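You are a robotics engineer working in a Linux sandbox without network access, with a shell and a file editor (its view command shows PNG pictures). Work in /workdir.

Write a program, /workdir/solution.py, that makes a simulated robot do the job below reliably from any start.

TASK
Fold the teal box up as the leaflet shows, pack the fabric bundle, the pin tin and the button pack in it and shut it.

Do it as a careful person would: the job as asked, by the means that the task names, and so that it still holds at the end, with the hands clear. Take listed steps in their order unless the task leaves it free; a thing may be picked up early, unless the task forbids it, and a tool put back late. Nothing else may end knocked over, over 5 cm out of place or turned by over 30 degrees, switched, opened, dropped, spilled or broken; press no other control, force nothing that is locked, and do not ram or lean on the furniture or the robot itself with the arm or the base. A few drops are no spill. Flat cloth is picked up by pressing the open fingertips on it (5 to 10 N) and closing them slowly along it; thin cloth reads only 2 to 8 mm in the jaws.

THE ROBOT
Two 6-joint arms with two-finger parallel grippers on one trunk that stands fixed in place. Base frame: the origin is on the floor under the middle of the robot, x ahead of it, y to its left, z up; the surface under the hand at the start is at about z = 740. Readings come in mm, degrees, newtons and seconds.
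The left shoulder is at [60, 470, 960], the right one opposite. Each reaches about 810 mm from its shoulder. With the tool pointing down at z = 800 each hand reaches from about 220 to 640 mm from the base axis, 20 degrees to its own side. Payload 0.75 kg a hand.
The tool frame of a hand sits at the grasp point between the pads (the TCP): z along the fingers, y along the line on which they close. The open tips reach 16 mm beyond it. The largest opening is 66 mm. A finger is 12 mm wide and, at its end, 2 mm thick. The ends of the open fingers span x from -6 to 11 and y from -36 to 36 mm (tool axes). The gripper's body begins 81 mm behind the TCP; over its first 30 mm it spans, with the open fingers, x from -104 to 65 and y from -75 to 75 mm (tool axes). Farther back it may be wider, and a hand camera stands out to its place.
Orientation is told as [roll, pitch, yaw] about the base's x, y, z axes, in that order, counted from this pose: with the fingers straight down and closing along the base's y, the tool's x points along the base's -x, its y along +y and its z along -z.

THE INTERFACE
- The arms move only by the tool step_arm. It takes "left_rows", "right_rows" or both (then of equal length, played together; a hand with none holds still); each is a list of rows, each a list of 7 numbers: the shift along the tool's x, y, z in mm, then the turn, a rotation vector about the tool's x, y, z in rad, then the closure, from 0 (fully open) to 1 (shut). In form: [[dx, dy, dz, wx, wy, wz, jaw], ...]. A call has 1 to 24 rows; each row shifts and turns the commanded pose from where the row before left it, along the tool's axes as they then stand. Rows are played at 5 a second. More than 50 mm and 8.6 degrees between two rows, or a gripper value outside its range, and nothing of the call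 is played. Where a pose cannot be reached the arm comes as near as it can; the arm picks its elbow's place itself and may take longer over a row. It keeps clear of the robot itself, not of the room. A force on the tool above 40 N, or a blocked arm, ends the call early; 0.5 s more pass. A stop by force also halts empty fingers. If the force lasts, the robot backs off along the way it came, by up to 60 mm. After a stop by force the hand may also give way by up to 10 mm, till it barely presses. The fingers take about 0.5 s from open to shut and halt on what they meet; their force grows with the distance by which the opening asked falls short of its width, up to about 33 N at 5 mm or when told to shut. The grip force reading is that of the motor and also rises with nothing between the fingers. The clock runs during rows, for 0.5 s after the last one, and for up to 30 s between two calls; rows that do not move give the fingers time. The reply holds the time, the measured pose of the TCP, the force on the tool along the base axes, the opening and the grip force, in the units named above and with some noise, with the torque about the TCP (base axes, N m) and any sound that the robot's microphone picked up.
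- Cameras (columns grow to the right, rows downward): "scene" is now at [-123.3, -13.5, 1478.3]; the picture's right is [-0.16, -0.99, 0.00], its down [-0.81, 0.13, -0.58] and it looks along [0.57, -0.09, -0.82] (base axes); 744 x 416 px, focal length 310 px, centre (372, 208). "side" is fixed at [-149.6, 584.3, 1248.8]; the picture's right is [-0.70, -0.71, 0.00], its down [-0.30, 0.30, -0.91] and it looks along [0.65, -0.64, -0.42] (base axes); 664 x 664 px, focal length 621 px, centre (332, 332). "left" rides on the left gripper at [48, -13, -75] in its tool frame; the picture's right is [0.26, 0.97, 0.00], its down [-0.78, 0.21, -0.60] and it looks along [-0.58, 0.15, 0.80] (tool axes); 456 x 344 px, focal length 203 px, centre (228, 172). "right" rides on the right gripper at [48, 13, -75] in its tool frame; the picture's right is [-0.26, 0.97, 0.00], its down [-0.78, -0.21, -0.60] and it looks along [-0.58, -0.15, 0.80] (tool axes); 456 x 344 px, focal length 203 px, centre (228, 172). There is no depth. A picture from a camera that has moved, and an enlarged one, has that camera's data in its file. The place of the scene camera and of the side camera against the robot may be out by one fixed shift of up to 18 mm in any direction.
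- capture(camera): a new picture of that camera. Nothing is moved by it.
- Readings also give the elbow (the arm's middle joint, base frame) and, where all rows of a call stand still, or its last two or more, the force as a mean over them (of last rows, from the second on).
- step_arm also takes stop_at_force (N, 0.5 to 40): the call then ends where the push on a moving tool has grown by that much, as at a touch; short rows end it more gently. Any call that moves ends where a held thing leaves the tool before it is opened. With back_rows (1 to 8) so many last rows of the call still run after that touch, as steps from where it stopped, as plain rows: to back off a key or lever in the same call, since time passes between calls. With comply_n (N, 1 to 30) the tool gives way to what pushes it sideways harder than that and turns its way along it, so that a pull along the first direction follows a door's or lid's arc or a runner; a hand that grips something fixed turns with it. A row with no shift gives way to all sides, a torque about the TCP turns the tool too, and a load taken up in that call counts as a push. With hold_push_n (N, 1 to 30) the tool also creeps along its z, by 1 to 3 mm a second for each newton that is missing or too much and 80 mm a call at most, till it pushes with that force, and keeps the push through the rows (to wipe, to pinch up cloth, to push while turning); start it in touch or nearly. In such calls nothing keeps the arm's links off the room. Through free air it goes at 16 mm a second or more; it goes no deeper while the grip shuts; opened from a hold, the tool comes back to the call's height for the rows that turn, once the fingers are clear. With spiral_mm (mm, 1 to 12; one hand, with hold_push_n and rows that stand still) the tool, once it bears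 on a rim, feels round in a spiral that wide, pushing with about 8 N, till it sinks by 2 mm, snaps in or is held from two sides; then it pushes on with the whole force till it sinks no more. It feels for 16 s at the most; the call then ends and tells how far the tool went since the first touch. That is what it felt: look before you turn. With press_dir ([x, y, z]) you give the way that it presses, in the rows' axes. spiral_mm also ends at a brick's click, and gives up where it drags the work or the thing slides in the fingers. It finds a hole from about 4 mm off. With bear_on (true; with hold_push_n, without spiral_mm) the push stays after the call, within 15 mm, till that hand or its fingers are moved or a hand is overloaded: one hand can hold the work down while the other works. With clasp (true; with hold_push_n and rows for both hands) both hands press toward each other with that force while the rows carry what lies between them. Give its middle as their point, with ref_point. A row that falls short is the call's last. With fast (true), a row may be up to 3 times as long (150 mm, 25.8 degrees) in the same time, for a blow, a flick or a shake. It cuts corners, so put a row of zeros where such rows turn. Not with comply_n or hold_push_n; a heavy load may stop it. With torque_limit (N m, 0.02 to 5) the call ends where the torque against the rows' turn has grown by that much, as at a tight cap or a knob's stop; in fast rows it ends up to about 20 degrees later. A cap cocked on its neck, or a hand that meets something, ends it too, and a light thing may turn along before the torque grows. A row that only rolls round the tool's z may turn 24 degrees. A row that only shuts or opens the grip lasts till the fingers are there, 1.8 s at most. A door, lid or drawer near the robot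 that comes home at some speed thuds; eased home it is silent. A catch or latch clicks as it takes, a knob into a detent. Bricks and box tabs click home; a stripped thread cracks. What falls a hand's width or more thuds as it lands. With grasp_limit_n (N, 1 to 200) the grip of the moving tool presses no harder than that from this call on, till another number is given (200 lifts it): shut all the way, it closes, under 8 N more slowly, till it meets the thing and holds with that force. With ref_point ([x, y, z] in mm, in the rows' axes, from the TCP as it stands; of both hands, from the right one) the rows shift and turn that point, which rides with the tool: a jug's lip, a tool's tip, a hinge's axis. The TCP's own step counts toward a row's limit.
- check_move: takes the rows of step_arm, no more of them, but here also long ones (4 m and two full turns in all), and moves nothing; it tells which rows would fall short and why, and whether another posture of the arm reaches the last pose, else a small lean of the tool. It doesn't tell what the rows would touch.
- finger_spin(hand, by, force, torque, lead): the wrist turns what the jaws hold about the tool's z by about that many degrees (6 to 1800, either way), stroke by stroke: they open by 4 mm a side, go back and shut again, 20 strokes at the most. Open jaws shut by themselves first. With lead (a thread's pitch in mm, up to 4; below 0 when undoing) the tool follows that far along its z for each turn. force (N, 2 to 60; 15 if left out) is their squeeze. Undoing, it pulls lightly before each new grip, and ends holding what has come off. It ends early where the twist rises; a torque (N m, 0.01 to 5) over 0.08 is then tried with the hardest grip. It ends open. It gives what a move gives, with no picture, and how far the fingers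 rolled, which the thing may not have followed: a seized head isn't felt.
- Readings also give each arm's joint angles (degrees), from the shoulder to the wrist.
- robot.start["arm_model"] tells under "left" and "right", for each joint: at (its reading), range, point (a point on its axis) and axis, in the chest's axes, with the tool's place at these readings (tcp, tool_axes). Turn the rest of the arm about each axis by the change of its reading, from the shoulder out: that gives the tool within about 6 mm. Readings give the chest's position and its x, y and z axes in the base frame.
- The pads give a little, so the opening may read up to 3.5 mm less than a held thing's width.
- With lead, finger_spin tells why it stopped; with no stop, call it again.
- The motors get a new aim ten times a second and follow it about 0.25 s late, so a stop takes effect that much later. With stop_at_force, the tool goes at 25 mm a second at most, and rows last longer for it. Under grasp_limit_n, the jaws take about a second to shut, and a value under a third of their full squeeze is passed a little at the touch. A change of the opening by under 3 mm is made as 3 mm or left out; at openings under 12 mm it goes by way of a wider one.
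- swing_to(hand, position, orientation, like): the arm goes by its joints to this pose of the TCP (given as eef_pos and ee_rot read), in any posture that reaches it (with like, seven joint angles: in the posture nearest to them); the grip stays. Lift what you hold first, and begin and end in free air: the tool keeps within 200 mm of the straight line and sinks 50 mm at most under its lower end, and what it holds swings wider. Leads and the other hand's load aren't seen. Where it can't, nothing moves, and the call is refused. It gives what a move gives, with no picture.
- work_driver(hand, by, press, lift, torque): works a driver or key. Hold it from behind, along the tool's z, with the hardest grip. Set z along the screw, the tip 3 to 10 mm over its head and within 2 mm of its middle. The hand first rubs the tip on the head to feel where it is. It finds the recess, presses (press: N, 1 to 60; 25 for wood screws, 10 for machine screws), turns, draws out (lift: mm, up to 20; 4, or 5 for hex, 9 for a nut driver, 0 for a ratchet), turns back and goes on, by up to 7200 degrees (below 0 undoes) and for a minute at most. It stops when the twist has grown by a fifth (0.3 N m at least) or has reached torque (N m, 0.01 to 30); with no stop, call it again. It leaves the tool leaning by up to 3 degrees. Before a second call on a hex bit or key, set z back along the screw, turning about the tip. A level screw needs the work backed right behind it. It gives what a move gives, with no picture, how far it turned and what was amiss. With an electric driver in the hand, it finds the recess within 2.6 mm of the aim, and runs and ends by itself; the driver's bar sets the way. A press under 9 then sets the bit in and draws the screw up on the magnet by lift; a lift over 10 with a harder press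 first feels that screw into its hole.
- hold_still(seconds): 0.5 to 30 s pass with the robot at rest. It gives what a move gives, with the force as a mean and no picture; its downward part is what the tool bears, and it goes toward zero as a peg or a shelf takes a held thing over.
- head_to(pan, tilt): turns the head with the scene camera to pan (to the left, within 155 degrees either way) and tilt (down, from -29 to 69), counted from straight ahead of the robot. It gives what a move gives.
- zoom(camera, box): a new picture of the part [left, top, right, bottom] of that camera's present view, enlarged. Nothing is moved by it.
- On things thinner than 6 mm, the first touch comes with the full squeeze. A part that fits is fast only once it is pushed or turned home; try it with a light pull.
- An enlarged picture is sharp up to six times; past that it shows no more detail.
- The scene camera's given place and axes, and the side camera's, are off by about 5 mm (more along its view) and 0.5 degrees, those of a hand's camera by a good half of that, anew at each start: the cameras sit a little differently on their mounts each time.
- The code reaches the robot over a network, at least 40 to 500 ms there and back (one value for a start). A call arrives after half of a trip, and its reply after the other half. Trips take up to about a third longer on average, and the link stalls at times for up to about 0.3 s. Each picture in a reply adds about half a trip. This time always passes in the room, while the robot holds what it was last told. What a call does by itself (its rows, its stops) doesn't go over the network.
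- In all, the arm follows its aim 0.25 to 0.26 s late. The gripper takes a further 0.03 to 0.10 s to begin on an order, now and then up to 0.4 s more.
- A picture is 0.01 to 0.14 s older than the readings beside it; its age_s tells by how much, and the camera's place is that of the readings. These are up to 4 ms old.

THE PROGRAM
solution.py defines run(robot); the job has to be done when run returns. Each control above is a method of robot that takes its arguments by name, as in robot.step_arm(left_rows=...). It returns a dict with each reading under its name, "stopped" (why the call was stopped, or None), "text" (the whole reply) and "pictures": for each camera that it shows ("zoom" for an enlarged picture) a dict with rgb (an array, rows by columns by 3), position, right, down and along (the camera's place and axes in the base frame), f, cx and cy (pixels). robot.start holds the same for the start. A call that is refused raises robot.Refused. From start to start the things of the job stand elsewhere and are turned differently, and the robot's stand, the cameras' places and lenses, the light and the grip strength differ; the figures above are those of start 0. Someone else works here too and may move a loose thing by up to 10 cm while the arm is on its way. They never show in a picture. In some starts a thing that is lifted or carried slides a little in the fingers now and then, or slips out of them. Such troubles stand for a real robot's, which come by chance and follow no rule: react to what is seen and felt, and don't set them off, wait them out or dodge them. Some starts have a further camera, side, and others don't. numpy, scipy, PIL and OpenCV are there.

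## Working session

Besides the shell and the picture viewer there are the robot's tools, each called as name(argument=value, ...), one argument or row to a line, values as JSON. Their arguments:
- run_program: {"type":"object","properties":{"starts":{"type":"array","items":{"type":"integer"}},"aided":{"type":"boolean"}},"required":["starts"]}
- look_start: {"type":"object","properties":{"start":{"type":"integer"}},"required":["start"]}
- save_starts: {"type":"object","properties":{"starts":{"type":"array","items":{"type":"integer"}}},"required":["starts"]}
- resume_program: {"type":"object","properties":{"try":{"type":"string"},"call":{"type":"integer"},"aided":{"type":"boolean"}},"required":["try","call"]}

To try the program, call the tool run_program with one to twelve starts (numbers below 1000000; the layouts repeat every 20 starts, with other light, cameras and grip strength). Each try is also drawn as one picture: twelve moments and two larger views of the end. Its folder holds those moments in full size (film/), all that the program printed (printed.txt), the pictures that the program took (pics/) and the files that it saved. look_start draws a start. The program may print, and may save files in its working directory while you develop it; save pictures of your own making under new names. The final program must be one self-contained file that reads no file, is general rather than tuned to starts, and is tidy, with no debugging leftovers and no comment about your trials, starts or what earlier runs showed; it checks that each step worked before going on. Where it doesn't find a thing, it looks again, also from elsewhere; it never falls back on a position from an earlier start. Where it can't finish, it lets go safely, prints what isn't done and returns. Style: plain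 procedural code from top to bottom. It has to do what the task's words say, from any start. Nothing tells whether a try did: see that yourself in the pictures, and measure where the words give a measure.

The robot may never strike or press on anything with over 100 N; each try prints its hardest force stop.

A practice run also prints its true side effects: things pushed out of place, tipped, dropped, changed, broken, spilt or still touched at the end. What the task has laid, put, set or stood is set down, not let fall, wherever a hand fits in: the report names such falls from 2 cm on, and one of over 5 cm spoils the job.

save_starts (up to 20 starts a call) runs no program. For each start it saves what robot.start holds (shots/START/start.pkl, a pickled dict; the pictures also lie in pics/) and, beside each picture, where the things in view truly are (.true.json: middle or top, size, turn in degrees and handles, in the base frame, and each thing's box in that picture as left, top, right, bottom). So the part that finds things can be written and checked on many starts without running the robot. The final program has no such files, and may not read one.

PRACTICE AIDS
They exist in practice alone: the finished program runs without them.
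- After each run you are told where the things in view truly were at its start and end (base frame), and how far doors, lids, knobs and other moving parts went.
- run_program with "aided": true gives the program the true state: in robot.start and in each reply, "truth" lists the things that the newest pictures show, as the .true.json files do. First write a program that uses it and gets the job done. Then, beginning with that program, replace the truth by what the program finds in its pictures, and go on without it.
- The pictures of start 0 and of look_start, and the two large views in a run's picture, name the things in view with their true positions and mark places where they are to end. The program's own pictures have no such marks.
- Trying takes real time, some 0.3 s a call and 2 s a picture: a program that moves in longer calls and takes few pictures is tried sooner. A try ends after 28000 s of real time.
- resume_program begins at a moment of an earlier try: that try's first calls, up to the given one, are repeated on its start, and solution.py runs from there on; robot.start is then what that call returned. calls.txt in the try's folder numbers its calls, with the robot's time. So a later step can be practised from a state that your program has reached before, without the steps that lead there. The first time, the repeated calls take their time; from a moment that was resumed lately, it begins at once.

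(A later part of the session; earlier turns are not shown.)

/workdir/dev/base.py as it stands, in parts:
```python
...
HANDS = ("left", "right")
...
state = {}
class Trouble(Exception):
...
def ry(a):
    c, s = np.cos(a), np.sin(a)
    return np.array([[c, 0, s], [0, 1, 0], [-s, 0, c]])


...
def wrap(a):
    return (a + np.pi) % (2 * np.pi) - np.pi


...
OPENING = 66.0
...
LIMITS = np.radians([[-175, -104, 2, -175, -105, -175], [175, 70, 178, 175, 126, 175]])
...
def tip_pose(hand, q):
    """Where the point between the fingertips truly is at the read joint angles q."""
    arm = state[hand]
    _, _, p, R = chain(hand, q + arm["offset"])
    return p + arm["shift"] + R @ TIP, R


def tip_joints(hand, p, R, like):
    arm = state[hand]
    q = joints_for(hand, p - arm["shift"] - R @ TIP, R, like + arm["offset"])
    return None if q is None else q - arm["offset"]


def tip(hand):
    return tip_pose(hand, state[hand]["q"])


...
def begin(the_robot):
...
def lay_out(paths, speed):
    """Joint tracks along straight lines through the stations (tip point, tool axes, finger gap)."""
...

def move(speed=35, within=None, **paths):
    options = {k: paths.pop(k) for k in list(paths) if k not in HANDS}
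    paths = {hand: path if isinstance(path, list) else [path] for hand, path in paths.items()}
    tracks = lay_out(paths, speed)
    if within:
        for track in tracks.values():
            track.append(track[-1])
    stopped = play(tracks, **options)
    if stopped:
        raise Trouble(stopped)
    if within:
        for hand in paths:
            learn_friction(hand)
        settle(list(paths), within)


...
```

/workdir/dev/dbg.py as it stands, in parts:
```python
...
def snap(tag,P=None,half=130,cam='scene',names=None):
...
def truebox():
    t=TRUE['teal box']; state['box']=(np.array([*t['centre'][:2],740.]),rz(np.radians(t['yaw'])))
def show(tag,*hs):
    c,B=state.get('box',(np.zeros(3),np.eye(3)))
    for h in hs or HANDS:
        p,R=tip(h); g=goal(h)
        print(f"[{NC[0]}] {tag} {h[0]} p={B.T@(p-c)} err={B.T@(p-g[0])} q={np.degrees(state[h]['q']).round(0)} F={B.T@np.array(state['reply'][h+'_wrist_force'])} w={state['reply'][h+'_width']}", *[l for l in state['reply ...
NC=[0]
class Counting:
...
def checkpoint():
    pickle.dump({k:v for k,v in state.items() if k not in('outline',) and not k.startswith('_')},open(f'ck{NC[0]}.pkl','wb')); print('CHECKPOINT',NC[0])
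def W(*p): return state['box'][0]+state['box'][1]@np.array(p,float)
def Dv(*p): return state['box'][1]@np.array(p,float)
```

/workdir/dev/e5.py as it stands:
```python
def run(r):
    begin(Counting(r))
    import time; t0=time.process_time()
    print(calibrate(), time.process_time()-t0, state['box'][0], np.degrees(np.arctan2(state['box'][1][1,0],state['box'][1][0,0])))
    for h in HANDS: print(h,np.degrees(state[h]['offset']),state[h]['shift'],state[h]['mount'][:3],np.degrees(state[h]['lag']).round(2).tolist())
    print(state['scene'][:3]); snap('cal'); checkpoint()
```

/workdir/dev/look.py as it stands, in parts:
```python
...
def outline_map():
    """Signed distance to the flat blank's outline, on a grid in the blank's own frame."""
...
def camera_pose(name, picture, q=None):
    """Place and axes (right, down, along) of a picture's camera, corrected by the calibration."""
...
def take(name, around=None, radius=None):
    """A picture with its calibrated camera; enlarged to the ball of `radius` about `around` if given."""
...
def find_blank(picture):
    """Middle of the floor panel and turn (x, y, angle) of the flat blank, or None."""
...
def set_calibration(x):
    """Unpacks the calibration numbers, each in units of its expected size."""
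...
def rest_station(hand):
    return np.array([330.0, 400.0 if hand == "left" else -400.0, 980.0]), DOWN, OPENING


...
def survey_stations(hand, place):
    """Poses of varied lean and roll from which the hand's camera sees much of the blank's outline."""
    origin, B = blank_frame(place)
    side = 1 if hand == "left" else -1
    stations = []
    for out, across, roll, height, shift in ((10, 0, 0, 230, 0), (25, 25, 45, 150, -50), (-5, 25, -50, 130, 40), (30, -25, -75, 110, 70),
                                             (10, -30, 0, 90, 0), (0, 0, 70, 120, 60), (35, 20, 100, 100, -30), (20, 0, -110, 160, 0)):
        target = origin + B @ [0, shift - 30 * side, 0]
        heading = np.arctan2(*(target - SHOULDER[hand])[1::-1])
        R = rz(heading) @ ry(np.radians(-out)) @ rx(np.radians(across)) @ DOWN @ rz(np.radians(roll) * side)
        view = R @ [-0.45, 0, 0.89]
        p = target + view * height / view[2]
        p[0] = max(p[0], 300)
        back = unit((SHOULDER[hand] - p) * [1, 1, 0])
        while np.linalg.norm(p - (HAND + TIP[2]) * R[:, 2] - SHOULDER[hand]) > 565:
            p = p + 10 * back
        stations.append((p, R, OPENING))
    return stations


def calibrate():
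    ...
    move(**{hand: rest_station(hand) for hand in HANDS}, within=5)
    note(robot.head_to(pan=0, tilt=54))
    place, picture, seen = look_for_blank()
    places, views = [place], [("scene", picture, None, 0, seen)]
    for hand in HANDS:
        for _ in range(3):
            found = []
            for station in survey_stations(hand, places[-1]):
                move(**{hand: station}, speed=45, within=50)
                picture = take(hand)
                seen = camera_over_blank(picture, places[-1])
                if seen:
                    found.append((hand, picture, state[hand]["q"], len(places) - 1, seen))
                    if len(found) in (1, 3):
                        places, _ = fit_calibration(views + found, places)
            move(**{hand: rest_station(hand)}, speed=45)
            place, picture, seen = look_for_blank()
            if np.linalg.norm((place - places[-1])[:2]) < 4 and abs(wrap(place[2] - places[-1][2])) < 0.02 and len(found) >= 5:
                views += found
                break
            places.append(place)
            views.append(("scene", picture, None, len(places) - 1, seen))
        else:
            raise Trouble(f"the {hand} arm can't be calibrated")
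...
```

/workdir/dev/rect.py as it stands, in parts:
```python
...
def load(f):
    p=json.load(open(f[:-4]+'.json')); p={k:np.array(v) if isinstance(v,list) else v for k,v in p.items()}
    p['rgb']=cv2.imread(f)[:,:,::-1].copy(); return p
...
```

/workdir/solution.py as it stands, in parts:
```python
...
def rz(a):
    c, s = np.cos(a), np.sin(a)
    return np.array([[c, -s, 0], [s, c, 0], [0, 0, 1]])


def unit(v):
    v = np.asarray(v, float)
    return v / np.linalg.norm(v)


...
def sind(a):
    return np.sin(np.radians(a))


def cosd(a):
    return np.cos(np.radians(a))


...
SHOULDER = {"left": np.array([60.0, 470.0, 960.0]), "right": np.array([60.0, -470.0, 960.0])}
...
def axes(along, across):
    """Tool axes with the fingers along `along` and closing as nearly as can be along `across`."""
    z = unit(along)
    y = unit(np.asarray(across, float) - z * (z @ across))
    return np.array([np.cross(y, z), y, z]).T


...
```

```bash
cd /workdir; python3 - <<'E'
s=open('/workdir/dev/base.py').read()
s=s.replace('''def move(speed=35, within=None, **paths):
    options = {k: paths.pop(k) for k in list(paths) if k not in HANDS}
    paths = {hand: path if isinstance(path, list) else [path] for hand, path in paths.items()}
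    tracks = lay_out(paths, speed)
    if within:''','''def posture(hand, p, R):
    """The usual joint angles for a pose of the fingertips; None if there are none."""
    q = tip_joints(hand, p, R, np.radians([0, 0, 0, 0, 60, 0]))
    if q is not None and q[4] < 0 and abs(q[3]) > np.pi / 3:
        q = tip_joints(hand, p, R, q * [1, 1, 1, 1, -1, 1] + [0, 0, 0, np.pi, 0, np.pi])
    if q is not None:
        q = wrap(q)
    return None if q is None or (q < LIMITS[0]).any() or (q > LIMITS[1]).any() else q


def lay_out_by_joints(paths, speed):
    """Joint tracks that go from station to station with all joints turning evenly."""
    last = {hand: (state[hand]["goal"], state[hand]["gap"]) for hand in paths}
    tracks = {hand: [] for hand in paths}
    for k in range(max(map(len, paths.values()))):
        ends = {}
        for hand, path in paths.items():
            p, R, gap = path[min(k, len(path) - 1)][:3]
            ends[hand] = (posture(hand, p, R), gap)
            if ends[hand][0] is None:
                raise Trouble(f"the {hand} hand can't reach {np.round(p)}")
        n = max(1 + int(max(np.linalg.norm(tip_pose(h, ends[h][0])[0] - tip_pose(h, last[h][0])[0]) / speed,
                            np.abs(ends[h][0] - last[h][0]).max() / 0.14)) for h in paths)
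        for hand in paths:
            (q0, g0), (q1, g1) = last[hand], ends[hand]
            tracks[hand] += [(q0 + s * (q1 - q0), g0 + s * (g1 - g0), np.zeros(3)) for s in np.arange(1, n + 1) / n]
        last = ends
    return tracks


def move(speed=35, within=None, swing=False, **paths):
    options = {k: paths.pop(k) for k in list(paths) if k not in HANDS}
    paths = {hand: path if isinstance(path, list) else [path] for hand, path in paths.items()}
    tracks = (lay_out_by_joints if swing else lay_out)(paths, speed)
    if within:''')
open('/workdir/dev/base.py','w').write(s)
s=open('/workdir/dev/look.py').read()
s=s.replace('''((10, 0, 0, 230, 0), (25, 25, 45, 150, -50), (-5, 25, -50, 130, 40), (30, -25, -75, 110, 70),
                                             (10, -30, 0, 90, 0), (0, 0, 70, 120, 60), (35, 20, 100, 100, -30), (20, 0, -110, 160, 0)):''','''((10, 0, 0, 230, 0), (25, 25, -50, 150, -50), (15, 0, -115, 130, 40), (25, -25, -50, 110, 70),
                                             (10, -30, 0, 90, 0), (-5, 0, 50, 120, 60), (15, 0, 115, 110, -30), (30, 22, 50, 130, 0)):''')
s=s.replace("move(**{hand: station}, speed=45, within=50)","move(**{hand: station}, speed=45, within=50, swing=True)")
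s=s.replace("move(**{hand: rest_station(hand)}, speed=45)","move(**{hand: rest_station(hand)}, speed=45, swing=True)")
s=s.replace('''        stations.append((p, R, OPENING))
''','''        if posture(hand, p, R) is not None:
            stations.append((p, R, OPENING))
''')
open('/workdir/dev/look.py','w').write(s)
E
cat > dev/t1.py <<'E'
for f in ('base','look','dbg'): exec(open(f'dev/{f}.py').read())
import json,glob
class R_: pass
for s in range(20):
    r=R_(); r.start=pickle.load(open(f'shots/{s}/start.pkl','rb')); begin(r)
    state["outline"] = outline_map(); set_calibration(np.zeros(36))
    t=[t for t in json.load(open(f'shots/{s}/pics/000_scene.true.json'))['things'] if t['name']=='teal box'][0]
    pic=dict(r.start['pictures']['scene']); pic['at'],pic['axes']=camera_pose('scene',pic)
    pl=find_blank(pic); tr=np.r_[t['centre'][:2],np.radians(t['yaw'])]
    out=[]
    for h in HANDS:
        st=survey_stations(h,tr); state[h]['goal']=posture(h,*rest_station(h)[:2])
        T=lay_out_by_joints({h:st},45)[h]; P=np.array([tip_pose(h,q)[0] for q,_,_ in T])
        out+=[len(st),len(T),P.min(0)[[0,2]]]
    print(s,None if pl is None else np.r_[pl[:2]-tr[:2],np.degrees(wrap(pl[2]-tr[2]))],*out)
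E
python3 dev/t1.py; cat dev/base.py dev/look.py dev/dbg.py dev/e5.py > solution.py
```

```text
0 [-4.  10.2  0.4] 8 73 [285.2 830. ] 8 73 [298.2 830. ]
1 [-5.4  1.1 -0.4] 8 73 [300. 830.] 8 70 [305.1 830. ]
2 [21.5  6.   0.3] 8 74 [300. 830.] 8 69 [317.5 830. ]
3 [ 5.7 -9.6  0.7] 8 75 [294.9 830. ] 8 71 [286.6 830. ]
4 [18.1  0.1 -0.2] 8 75 [300. 830.] 8 70 [300. 830.]
5 [ 10.4 -16.4  -0. ] 8 75 [300. 830.] 8 70 [300. 830.]
6 [12.2 -5.3 -0.4] 8 75 [300. 830.] 8 69 [295.3 830. ]
7 [ 0.6  1.7 -0.4] 8 75 [285.1 830. ] 8 72 [287.4 830. ]
8 [3.3 5.2 0.2] 8 76 [300. 830.] 8 71 [286.7 830. ]
9 [14.9 -4.3 -0.6] 8 74 [300. 830.] 8 70 [290.4 830. ]
10 [12.3  0.6  0.3] 8 75 [300. 830.] 8 70 [300. 830.]
11 [11.7  9.9  0. ] 8 76 [300. 830.] 8 70 [300. 830.]
12 [-2.  -0.1  0.6] 8 74 [300. 830.] 8 68 [344.6 830. ]
13 [11.7  4.8 -0.9] 8 76 [300. 830.] 8 70 [297. 830.]
14 [ 2.7 -0.1 -0.1] 8 76 [300. 830.] 8 70 [290.9 830. ]
15 [-1.9  9.2  0.3] 8 74 [300. 830.] 8 70 [286.2 830. ]
16 [13.1  5.1 -0.3] 8 74 [300. 830.] 8 69 [300. 830.]
17 [-4.1 11.1 -0.3] 8 78 [300. 830.] 8 70 [289.2 830. ]
18 [ 5.3 -4.2  0.1] 8 77 [300. 830.] 8 70 [300. 830.]
19 [11.7 -9.1  0.3] 8 75 [300. 830.] 8 69 [300. 830.]
```

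run_program(
  starts=[2],
  aided=true,
)

```text
start 2: the program ran to its end; ended at 78 s after 43 calls; force stops 0; side effects: none; picture: runs/010_start2/film.png
truly, at the start (base frame, mm): teal box middle [459.0, -90.0, 741.0], turned -150.0 degrees; fabric bundle middle [353.0, 280.0, 749.0], turned 127.0 degrees; teal box inside top [459.0, -91.0, 743.0], turned -150.0 degrees; pin tin middle [455.0, 275.0, 749.0], turned -37.0 degrees; button pack middle [601.0, 262.0, 749.0], turned -54.0 degrees; teal box right front ear middle [310.0, -46.0, 741.0], turned to -0.0 degrees (shut 90.0, open 0.0); teal box front wall middle [403.0, 8.0, 741.0], turned to -0.0 degrees (shut 90.0, open 0.0); teal box wall top middle [388.0, 33.0, 741.0], turned to -0.0 degrees (shut 90.0, open 0.0); teal box right side middle [366.0, -143.0, 741.0], turned to -0.0 degrees (shut 90.0, open 0.0); teal box inner wall middle [374.0, 57.0, 741.0], turned to -0.0 degrees (shut 90.0, open 0.0); teal box left front ear middle [495.0, 61.0, 741.0], turned to -0.0 degrees (shut 90.0, open 0.0); teal box left side middle [552.0, -36.0, 741.0], turned to -0.0 degrees (shut 90.0, open 0.0); teal box right back ear middle [422.0, -240.0, 741.0], turned to 0.0 degrees (shut 90.0, open 0.0); teal box back wall middle [515.0, -187.0, 741.0], turned to -0.0 degrees (shut 90.0, open 0.0); teal box left back ear middle [607.0, -133.0, 741.0], turned to 0.0 degrees (shut 90.0, open 0.0); teal box right lid wing middle [486.0, -331.0, 741.0], turned to 0.0 degrees (shut 90.0, open 0.0)
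truly, at the end (base frame, mm): teal box middle [459.0, -90.0, 741.0], turned -150.0 degrees; fabric bundle middle [353.0, 280.0, 749.0], turned 127.0 degrees; teal box inside top [459.0, -91.0, 743.0], turned -150.0 degrees; pin tin middle [455.0, 275.0, 749.0], turned -37.0 degrees; button pack middle [601.0, 262.0, 749.0], turned -54.0 degrees; teal box right lid wing middle [486.0, -331.0, 741.0], turned to 0.0 degrees (shut 90.0, open 0.0); teal box right back ear middle [422.0, -240.0, 741.0], turned to 0.0 degrees (shut 90.0, open 0.0); teal box right side middle [366.0, -143.0, 741.0], turned to -0.0 degrees (shut 90.0, open 0.0); folded yellow t-shirt middle [468.0, -653.0, 771.0], turned -89.0 degrees; teal box lid middle [568.0, -280.0, 741.0], turned to 0.0 degrees (shut 90.0, open 0.0); folded yellow t-shirt middle [466.0, -650.0, 750.0], turned -91.0 degrees; teal box back wall middle [515.0, -187.0, 741.0], turned to -0.0 degrees (shut 90.0, open 0.0); teal box lid flap middle [619.0, -369.0, 741.0], turned to 0.0 degrees (shut 90.0, open 0.0); teal box inner wall middle [374.0, 57.0, 741.0], turned to -0.0 degrees (shut 90.0, open 0.0); teal box right front ear middle [310.0, -46.0, 741.0], turned to -0.0 degrees (shut 90.0, open 0.0); teal box left lid wing middle [653.0, -235.0, 741.0], turned to 0.0 degrees (shut 90.0, open 0.0)
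truly, parts that move: teal box right front ear turns from 90 (shut) to 0 (open) degrees: -0 at the start, -0 to -0 on the way, -0 at the end; teal box front wall turns from 90 (shut) to 0 (open) degrees: -0 at the start, -0 to -0 on the way, -0 at the end; teal box wall top turns from 90 (shut) to 0 (open) degrees: -0 at the start, -0 to -0 on the way, -0 at the end; teal box right side turns from 90 (shut) to 0 (open) degrees: -0 at the start, -0 to -0 on the way, -0 at the end; teal box inner wall turns from 90 (shut) to 0 (open) degrees: -0 at the start, -0 to -0 on the way, -0 at the end; teal box left front ear turns from 90 (shut) to 0 (open) degrees: -0 at the start, -0 to -0 on the way, -0 at the end; teal box left side turns from 90 (shut) to 0 (open) degrees: -0 at the start, -0 to -0 on the way, -0 at the end; teal box right back ear turns from 90 (shut) to 0 (open) degrees: 0 at the start, 0 to 0 on the way, 0 at the end
(np.float64(0.8270701525330331), 17) 4.167967149 [459.8 -89.5 740. ] -150.06187331034417
left [ 0.1 -0.1  0.1 -0.1  0.8  1.6] [ 3.  -0.1  0.2] [ 2.4 -5.  -2.4] [[0.16, 0.42, 0.54, -0.16, 0.24, 0.39], [-0.12, -1.64, -0.45, -0.44, -0.43, -0.15]]
right [ 0.  -0.4 -0.  -0.5 -1.7  0.1] [-5.9  1.1 -2.6] [-2.1  0.7  2.3] [[0.22, 0.87, 0.35, -0.42, 0.11, 0.33], [-0.04, -1.5, -0.69, -0.41, -0.46, 0.16]]
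[ -3.1  -4.7 -16.7]
[43] cal: box [459.0, -90.0, 741.0] y-150.0 t0
CHECKPOINT 43
```

```bash
cd /workdir; cat > mk.py <<'E'
#!/usr/bin/env python3
"""mk.py exp.py [run call] : builds solution.py from dev parts; with run+call embeds that checkpoint (resume(r) restores it)"""
import sys,base64,glob,pickle,os,zlib
parts=[p for p in ('base','look','track','fold','pack') if os.path.exists(f'dev/{p}.py')]
s=''.join(open(f'dev/{p}.py').read() for p in parts)+open('dev/dbg.py').read()
if len(sys.argv)>2:
    f=glob.glob(f'runs/{sys.argv[2]}*/ck{sys.argv[3]}.pkl')[0]; st=pickle.load(open(f,'rb'))
    for k,v in list(st.items()):
        if k.endswith(' view'): st[k]=dict(v,rgb=v['rgb']*0)
    st.pop('dcam',None)
    s+=f'''
CK={base64.b64encode(zlib.compress(pickle.dumps(st)))!r}
def resume(r):
    global robot
    import base64,zlib
    robot=Counting(r); NC[0]={sys.argv[3]}; state.update(pickle.loads(zlib.decompress(base64.b64decode(CK)))); state['outline']=outline_map()
'''
    print(f)
open('solution.py','w').write(s+open(sys.argv[1]).read())
E
cat > dev/e6.py <<'E'
def run(r):
    resume(r)
    hp=W(0,-65,3); out=unit((hp-SHOULDER['left'])*[1,1,0])
    RL=axes(out*sind(35)+[0,0,-cosd(35)],np.cross([0,0,1],out))@rz(np.radians(80))
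    t=20
    RR=axes(Dv(-sind(t),0,-cosd(t)),Dv(1,0,0))
    def f(X,Y,Z,F=(0,0,0),R=RR,gap=66): return (W(X,Y,Z)-R[:,1]*gap/2,R,gap,Dv(*F))
    move(left=(hp+[0,0,30],RL,0),right=f(147,60,40),within=1,swing=True); show('hold')
    move(left=[(hp+[0,0,2],RL,0),(hp+[0,0,2],RL,0,np.array([0,0,-12.]))],speed=8); show('hold','left')
    checkpoint()
    move(right=f(147,60,0,(0,0,-3)),speed=5); show('sc','right'); snap('down',cam='right')
    move(right=f(132,60,0,(-4,0,-2)),speed=4); show('sc','right'); snap('edge',cam='right')
    for a in (10,20,35,50,70,90):
        rad=50-a*0.12
        move(right=f(81.5+rad*cosd(a)+1.5*sind(a),60,rad*sind(a),(-4*(a<40),0,0)),speed=4); show(f'a{a}','right'); snap(f'a{a}',cam='right')
    for a in (90,105,120,135,150):
        move(right=f(81.5+38*cosd(a)+1.5*sind(a),60,1.5+38*sind(a)-1.5*cosd(a)),speed=6); show(f'a{a}','right'); snap(f'over{a}')
        move(right=[f(81.5,60,40),f(125,60,25)] if a>90 else f(125,60,20),speed=10); snap(f'free{a}')
        if a<150: move(right=f(83,60,38),speed=10)
    robot.hold_still(seconds=20); snap('later')
E
python3 mk.py dev/e6.py 010 43
```

```text
runs/010_start2/ck43.pkl
```

resume_program(
  try="010_start2",
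  call=43,
  aided=true,
)

```text
start 2: the program ran to its end; ended at 161 s after 50 calls; force stops 0; side effects: kit box is still touched; picture: runs/011_start2/film.png
truly, at the start (base frame, mm): teal box middle [459.0, -90.0, 741.0], turned -150.0 degrees; fabric bundle middle [353.0, 280.0, 749.0], turned 127.0 degrees; teal box inside top [459.0, -91.0, 743.0], turned -150.0 degrees; pin tin middle [455.0, 275.0, 749.0], turned -37.0 degrees; button pack middle [601.0, 262.0, 749.0], turned -54.0 degrees; teal box right front ear middle [310.0, -46.0, 741.0], turned to -0.0 degrees (shut 90.0, open 0.0); teal box front wall middle [403.0, 8.0, 741.0], turned to -0.0 degrees (shut 90.0, open 0.0); teal box wall top middle [388.0, 33.0, 741.0], turned to -0.0 degrees (shut 90.0, open 0.0); teal box right side middle [366.0, -143.0, 741.0], turned to -0.0 degrees (shut 90.0, open 0.0); teal box inner wall middle [374.0, 57.0, 741.0], turned to -0.0 degrees (shut 90.0, open 0.0); teal box left front ear middle [495.0, 61.0, 741.0], turned to -0.0 degrees (shut 90.0, open 0.0); teal box left side middle [552.0, -36.0, 741.0], turned to -0.0 degrees (shut 90.0, open 0.0); teal box right back ear middle [422.0, -240.0, 741.0], turned to 0.0 degrees (shut 90.0, open 0.0); teal box back wall middle [515.0, -187.0, 741.0], turned to -0.0 degrees (shut 90.0, open 0.0); teal box left back ear middle [607.0, -133.0, 741.0], turned to 0.0 degrees (shut 90.0, open 0.0); teal box right lid wing middle [486.0, -331.0, 741.0], turned to 0.0 degrees (shut 90.0, open 0.0)
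truly, at the end (base frame, mm): teal box middle [461.0, -88.0, 741.0], turned -148.0 degrees; fabric bundle middle [353.0, 280.0, 749.0], turned 127.0 degrees; teal box inside top [462.0, -90.0, 743.0], turned -148.0 degrees; pin tin middle [455.0, 275.0, 749.0], turned -37.0 degrees; button pack middle [601.0, 262.0, 749.0], turned -54.0 degrees; teal box front wall middle [402.0, 8.0, 742.0], turned to 0.0 degrees (shut 90.0, open 0.0); teal box wall top middle [387.0, 32.0, 742.0], turned to -0.0 degrees (shut 90.0, open 0.0); teal box right side middle [369.0, -144.0, 742.0], turned to 1.0 degrees (shut 90.0, open 0.0); teal box right back ear middle [428.0, -239.0, 742.0], turned to 0.0 degrees (shut 90.0, open 0.0); teal box inner wall middle [372.0, 56.0, 742.0], turned to -0.0 degrees (shut 90.0, open 0.0); teal box right front ear middle [311.0, -48.0, 742.0], turned to 0.0 degrees (shut 90.0, open 0.0); teal box left front ear middle [493.0, 64.0, 742.0], turned to 0.0 degrees (shut 90.0, open 0.0); teal box back wall middle [520.0, -184.0, 741.0], turned to -0.0 degrees (shut 90.0, open 0.0); teal box left side middle [552.0, -32.0, 742.0], turned to 0.0 degrees (shut 90.0, open 0.0); teal box right lid wing middle [495.0, -328.0, 742.0], turned to 0.0 degrees (shut 90.0, open 0.0); teal box lid middle [576.0, -275.0, 741.0], turned to 0.0 degrees (shut 90.0, open 0.0)
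truly, parts that move: teal box right front ear turns from 90 (shut) to 0 (open) degrees: -0 at the start, -0 to -0 on the way, 0 at the end; teal box front wall turns from 90 (shut) to 0 (open) degrees: -0 at the start, -0 to -0 on the way, 0 at the end; teal box wall top turns from 90 (shut) to 0 (open) degrees: -0 at the start, -0 to -0 on the way, -0 at the end; teal box right side turns from 90 (shut) to 0 (open) degrees: -0 at the start, -0 to 1 on the way, 1 at the end; teal box inner wall turns from 90 (shut) to 0 (open) degrees: -0 at the start, -0 to -0 on the way, -0 at the end; teal box left front ear turns from 90 (shut) to 0 (open) degrees: -0 at the start, -0 to -0 on the way, 0 at the end; teal box left side turns from 90 (shut) to 0 (open) degrees: -0 at the start, -0 to -0 on the way, 0 at the end; teal box right back ear turns from 90 (shut) to 0 (open) degrees: 0 at the start, 0 to 0 on the way, 0 at the end
d l p=[ -0.9 -66.1   4.3] err=[-0.9 -1.1 -0.7] q=[-55.  49.  80.   2.  16.  76.] F=[-0.2 -1.3 13.9] w=0.0
CHECKPOINT 50
[51] sc r p=[118.1  59.3  12.2] err=[ 2.1 -0.7  0.9] q=[ 41.  26. 119. -13.  17. -66.] F=[-3.1 -0.9  3.5] w=66.0
[52] down: box [459.0, -90.0, 741.0] y-150.0 t0
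[53] sc r p=[98.8 60.3 12.4] err=[-2.2  0.3  1.1] q=[ 40.  28. 115. -11.  18. -70.] F=[13.1  0.5  4. ] w=66.0
[54] edge: box [460.0, -89.0, 741.0] y-149.0 t0
[55] a10 r p=[89.1 60.6 27.5] err=[-9.7  0.6  7.8] q=[ 40.  27. 114. -11.  19. -70.] F=[ 1.3  0.6 -6.4] w=66.0
[56] a10: box [461.0, -88.0, 741.0] y-148.0 t0
[57] a20 r p=[85.9 59.9 35.5] err=[-9.8 -0.1  7.9] q=[ 40.  26. 114. -10.  21. -71.] F=[ 2.1  0.3 -7.8] w=66.0
[58] a20: box [461.0, -88.0, 741.0] y-148.0 t0
[59] a35 r p=[78.6 60.2 45.3] err=[-10.3   0.2   7.8] q=[ 40.  25. 112.  -9.  23. -73.] F=[ 2.3 -0.8 -6.8] w=66.0
[60] a35: box [461.0, -88.0, 741.0] y-148.0 t0
[61] a50 r p=[77.3 59.6 50.1] err=[-2.6 -0.4  5.1] q=[ 40.  25. 110.  -7.  26. -74.] F=[ 5.4  1.3 -2.2] w=66.0
[62] a50: box [461.0, -88.0, 741.0] y-148.0 t0
[63] a70 r p=[65.4 58.6 50.8] err=[-0.8 -1.4  0.4] q=[ 40.  27. 107.  -6.  28. -75.] F=[10.   0.7  1.9] w=66.0
[64] a70: box [461.0, -88.0, 741.0] y-148.0 t0
[65] a90 r p=[51.5 58.5 50.4] err=[-0.5 -1.5 -0.1] q=[ 39.  29. 103.  -6.  30. -76.] F=[9.9 1.3 1.7] w=66.0
[66] a90: box [461.0, -88.0, 741.0] y-148.0 t0
[67] a90 r p=[50.  58.1 51.7] err=[-2.  -1.9  0.9] q=[ 39.  29. 102.  -5.  31. -76.] F=[9.1 1.  1.4] w=66.0
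[69] over90: box [461.0, -88.0, 741.0] y-148.0 t0
[71] free90: box [461.0, -88.0, 741.0] y-148.0 t0
[73] a105 r p=[42.  57.9 50.3] err=[-0.1 -2.1  0.4] q=[ 39.  30. 100.  -6.  31. -76.] F=[11.3  0.9  2. ] w=66.0
[74] over105: box [461.0, -88.0, 741.0] y-148.0 t0
[76] free105: box [461.0, -88.0, 741.0] y-148.0 t0
[78] a120 r p=[32.2 58.  47. ] err=[-0.6 -2.   0.5] q=[ 39.  32.  98.  -5.  32. -77.] F=[11.   0.3  1.9] w=66.0
[79] over120: box [461.0, -88.0, 741.0] y-148.0 t0
[81] free120: box [461.0, -88.0, 741.0] y-148.0 t0
[83] a135 r p=[24.1 57.3 40.5] err=[-0.6 -2.7 -0.2] q=[ 39.  34.  96.  -5.  33. -76.] F=[11.   1.4  2. ] w=66.0
[84] over135: box [461.0, -88.0, 741.0] y-148.0 t0
[86] free135: box [461.0, -88.0, 741.0] y-148.0 t0
[88] a150 r p=[18.6 58.1 32.3] err=[ 0.3 -1.9 -0.8] q=[ 39.  36.  94.  -5.  32. -78.] F=[11.5  1.1  2.7] w=66.0
[89] over150: box [461.0, -88.0, 741.0] y-148.0 t0
[91] free150: box [461.0, -88.0, 741.0] y-148.0 t0
[93] later: box [461.0, -88.0, 741.0] y-148.0 t0
```

```bash
cd /workdir; cat > dev/e6.py <<'E'
def run(r):
    resume(r); take('right')
    hp=W(0,-45,3); out=unit((hp-SHOULDER['left'])*[1,1,0])
    RL=axes(out*sind(45)+[0,0,-cosd(45)],np.cross([0,0,1],out))
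    def f(X,Y,Z,F=(0,0,0),gap=66): return (W(X,Y,Z)-RR[:,1]*gap/2,RR,gap,Dv(*F))
    first=True; Y=40
    for t,N in ((20,8),(5,8),(40,8)):
        RR=axes(Dv(-sind(t),0,-cosd(t)),Dv(1,0,0))
        if t==40: RR=axes(Dv(-sind(t),-0.0,-cosd(t)),Dv(1,0,0))@ry(np.radians(0))
        if first:
            move(left=(hp+[0,0,30],RL,40),right=f(145,Y,40),within=1,swing=True); show('hold')
            move(left=[(hp+[0,0,2],RL,40),(hp+[0,0,2],RL,40,np.array([0,0,-22.]))],speed=8); show('hold','left'); first=False
        move(right=f(145,Y,30))
        move(right=f(145,Y,0,(0,0,-3)),speed=5); show('sc','right')
        move(right=f(133,Y,0,(0,0,-2)),speed=3); show('sc','right')
        move(right=f(132,Y,0,(-N,0,-2)),speed=3); show('sc','right')
        for z in (0,1.5,3,5,9):
            move(right=f(132-z*0.15,Y,z,(-N,0,0)),speed=1); show(f't{t} z{z}','right')
            take('right',tip('right')[0]+RR[:,1]*33,15); snap(f'z{z}',cam='right')
        move(right=f(135,Y,20),speed=8); snap('end'); truebox()
E
python3 mk.py dev/e6.py 010 43
```

```text
runs/010_start2/ck43.pkl
```

resume_program(
  try="010_start2",
  call=43,
  aided=true,
)

```text
start 2: the program crashed; ended at 131 s after 51 calls; force stops 0; side effects: kit box is still touched; picture: runs/012_start2/film.png
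truly, at the start (base frame, mm): teal box middle [459.0, -90.0, 741.0], turned -150.0 degrees; fabric bundle middle [353.0, 280.0, 749.0], turned 127.0 degrees; teal box inside top [459.0, -91.0, 743.0], turned -150.0 degrees; pin tin middle [455.0, 275.0, 749.0], turned -37.0 degrees; button pack middle [601.0, 262.0, 749.0], turned -54.0 degrees; teal box right front ear middle [310.0, -46.0, 741.0], turned to -0.0 degrees (shut 90.0, open 0.0); teal box front wall middle [403.0, 8.0, 741.0], turned to -0.0 degrees (shut 90.0, open 0.0); teal box wall top middle [388.0, 33.0, 741.0], turned to -0.0 degrees (shut 90.0, open 0.0); teal box right side middle [366.0, -143.0, 741.0], turned to -0.0 degrees (shut 90.0, open 0.0); teal box inner wall middle [374.0, 57.0, 741.0], turned to -0.0 degrees (shut 90.0, open 0.0); teal box left front ear middle [495.0, 61.0, 741.0], turned to -0.0 degrees (shut 90.0, open 0.0); teal box left side middle [552.0, -36.0, 741.0], turned to -0.0 degrees (shut 90.0, open 0.0); teal box right back ear middle [422.0, -240.0, 741.0], turned to 0.0 degrees (shut 90.0, open 0.0); teal box back wall middle [515.0, -187.0, 741.0], turned to -0.0 degrees (shut 90.0, open 0.0); teal box left back ear middle [607.0, -133.0, 741.0], turned to 0.0 degrees (shut 90.0, open 0.0); teal box right lid wing middle [486.0, -331.0, 741.0], turned to 0.0 degrees (shut 90.0, open 0.0)
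truly, at the end (base frame, mm): teal box middle [466.0, -82.0, 741.0], turned -146.0 degrees; fabric bundle middle [353.0, 280.0, 749.0], turned 127.0 degrees; teal box inside top [467.0, -83.0, 743.0], turned -146.0 degrees; pin tin middle [455.0, 275.0, 749.0], turned -37.0 degrees; button pack middle [601.0, 262.0, 749.0], turned -54.0 degrees; teal box front wall middle [403.0, 11.0, 742.0], turned to 0.1 degrees (shut 90.0, open 0.0); teal box right side middle [378.0, -142.0, 741.0], turned to -0.0 degrees (shut 90.0, open 0.0); teal box wall top middle [387.0, 35.0, 742.0], turned to -0.0 degrees (shut 90.0, open 0.0); teal box right back ear middle [441.0, -234.0, 742.0], turned to 0.0 degrees (shut 90.0, open 0.0); teal box inner wall middle [371.0, 58.0, 742.0], turned to -0.0 degrees (shut 90.0, open 0.0); teal box right front ear middle [315.0, -49.0, 742.0], turned to 0.1 degrees (shut 90.0, open 0.0); teal box left side middle [555.0, -21.0, 742.0], turned to 0.0 degrees (shut 90.0, open 0.0); teal box left front ear middle [491.0, 72.0, 742.0], turned to 0.0 degrees (shut 90.0, open 0.0); teal box back wall middle [530.0, -174.0, 741.0], turned to 0.0 degrees (shut 90.0, open 0.0); teal box left back ear middle [618.0, -113.0, 742.0], turned to 0.0 degrees (shut 90.0, open 0.0); teal box right lid wing middle [512.0, -320.0, 742.0], turned to 0.0 degrees (shut 90.0, open 0.0)
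truly, parts that move: teal box right front ear turns from 90 (shut) to 0 (open) degrees: -0 at the start, -0 to 0.1 on the way, 0.1 at the end; teal box front wall turns from 90 (shut) to 0 (open) degrees: -0 at the start, -0 to 0.1 on the way, 0.1 at the end; teal box wall top turns from 90 (shut) to 0 (open) degrees: -0 at the start, -0 to -0 on the way, -0 at the end; teal box right side turns from 90 (shut) to 0 (open) degrees: -0 at the start, -0 to 8 on the way, -0 at the end; teal box inner wall turns from 90 (shut) to 0 (open) degrees: -0 at the start, -0 to -0 on the way, -0 at the end; teal box left front ear turns from 90 (shut) to 0 (open) degrees: -0 at the start, -0 to -0 on the way, 0 at the end; teal box left side turns from 90 (shut) to 0 (open) degrees: -0 at the start, -0 to -0 on the way, 0 at the end; teal box right back ear turns from 90 (shut) to 0 (open) degrees: 0 at the start, 0 to 0 on the way, 0 at the end
] y-148.0 t0
[58] t20 z1.5 r p=[93.8 42.8 13.2] err=[-7.   2.8  0.4] q=[ 43.  29. 114. -15.  19. -64.] F=[11.7  0.7 -3.7] w=66.0
[60] z1.5: box [462.0, -85.0, 741.0] y-148.0 t0
[61] t20 z3 r p=[93.6 43.3 13.3] err=[-6.9  3.3 -1. ] q=[ 43.  29. 114. -15.  19. -63.] F=[12.   2.2 -8.5] w=66.0
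[63] z3: box [462.0, -85.0, 741.0] y-148.0 t0
[64] t20 z5 r p=[93.3 43.2 15.7] err=[-6.9  3.2 -0.6] q=[ 43.  29. 114. -15.  20. -64.] F=[12.4  1.1 -8.8] w=66.0
[66] z5: box [462.0, -85.0, 741.0] y-148.0 t0 RS=4
[67] t20 z9 r p=[92.7 43.2 19.7] err=[-6.9  3.2 -0.6] q=[ 43.  28. 114. -14.  20. -65.] F=[ 12.8   2.1 -10.2] w=66.0
[69] z9: box [462.0, -85.0, 741.0] y-148.0 t0 RS=8
[72] end: box [462.0, -85.0, 741.0] y-148.0 t0
[74] sc r p=[110.8  37.6   3.1] err=[-1.3 -2.4  0.2] q=[ 42.  34. 102.  -1.  41. -79.] F=[-2.3 -0.5  7. ] w=66.0
[75] sc r p=[105.4  37.    2.5] err=[ 5.3 -3.  -0.4] q=[ 42.  36.  99.  -1.  43. -80.] F=[18.   0.5 10. ] w=66.0
[76] sc r p=[94.  41.3  3.6] err=[-5.1  1.3  0.7] q=[ 41.  36.  98.  -1.  42. -80.] F=[22.9 -0.2  7.2] w=66.0
[77] t5 z0 r p=[92.3 42.6  3.8] err=[-6.8  2.6  1. ] q=[ 41.  36.  98.  -1.  42. -80.] F=[21.5  0.8  4.5] w=66.0
[79] z0: box [466.0, -82.0, 741.0] y-146.0 t0
[80] t5 z1.5 r p=[91.4 43.2  3.9] err=[-7.5  3.2 -0.5] q=[ 41.  36.  98.  -2.  41. -80.] F=[10.6  0.4 -3.2] w=66.0
[82] z1.5: box [466.0, -82.0, 741.0] y-146.0 t0
[83] t5 z3 r p=[90.8 43.4  4.7] err=[-7.9  3.4 -1.2] q=[ 41.  36.  98.  -2.  41. -80.] F=[ 8.5  0.1 -8.9] w=66.0
[85] z3: box [466.0, -82.0, 741.0] y-146.0 t0 RS=2
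[86] t5 z5 r p=[90.2 43.9  5.3] err=[-8.1  3.9 -2.6] q=[ 41.  36.  98.  -2.  41. -80.] F=[11.2  0.9 -8.4] w=66.0
[88] z5: box [466.0, -82.0, 741.0] y-146.0 t0 RS=2
[89] t5 z9 r p=[90.1 44.1  8.8] err=[-7.7  4.1 -3.1] q=[ 41.  35.  98.  -2.  42. -80.] F=[12.1  1.1 -9.1] w=66.0
[91] z9: box [466.0, -82.0, 741.0] y-146.0 t0 RS=6
[93] end: box [466.0, -82.0, 741.0] y-146.0 t0
Traceback (most recent call last):
  File "solution.py", line 653, in run
    move(right=f(145,Y,30))
    ~~~~^^^^^^^^^^^^^^^^^^^
  File "solution.py", line 321, in move
    raise Trouble(stopped)
<run_path>.Trouble: right hand out of reach, approached as far as the arm canrow 6 (row 6: the arm can't take that pose from this posture; short by 6.0 mm and 6.0 degrees)
```

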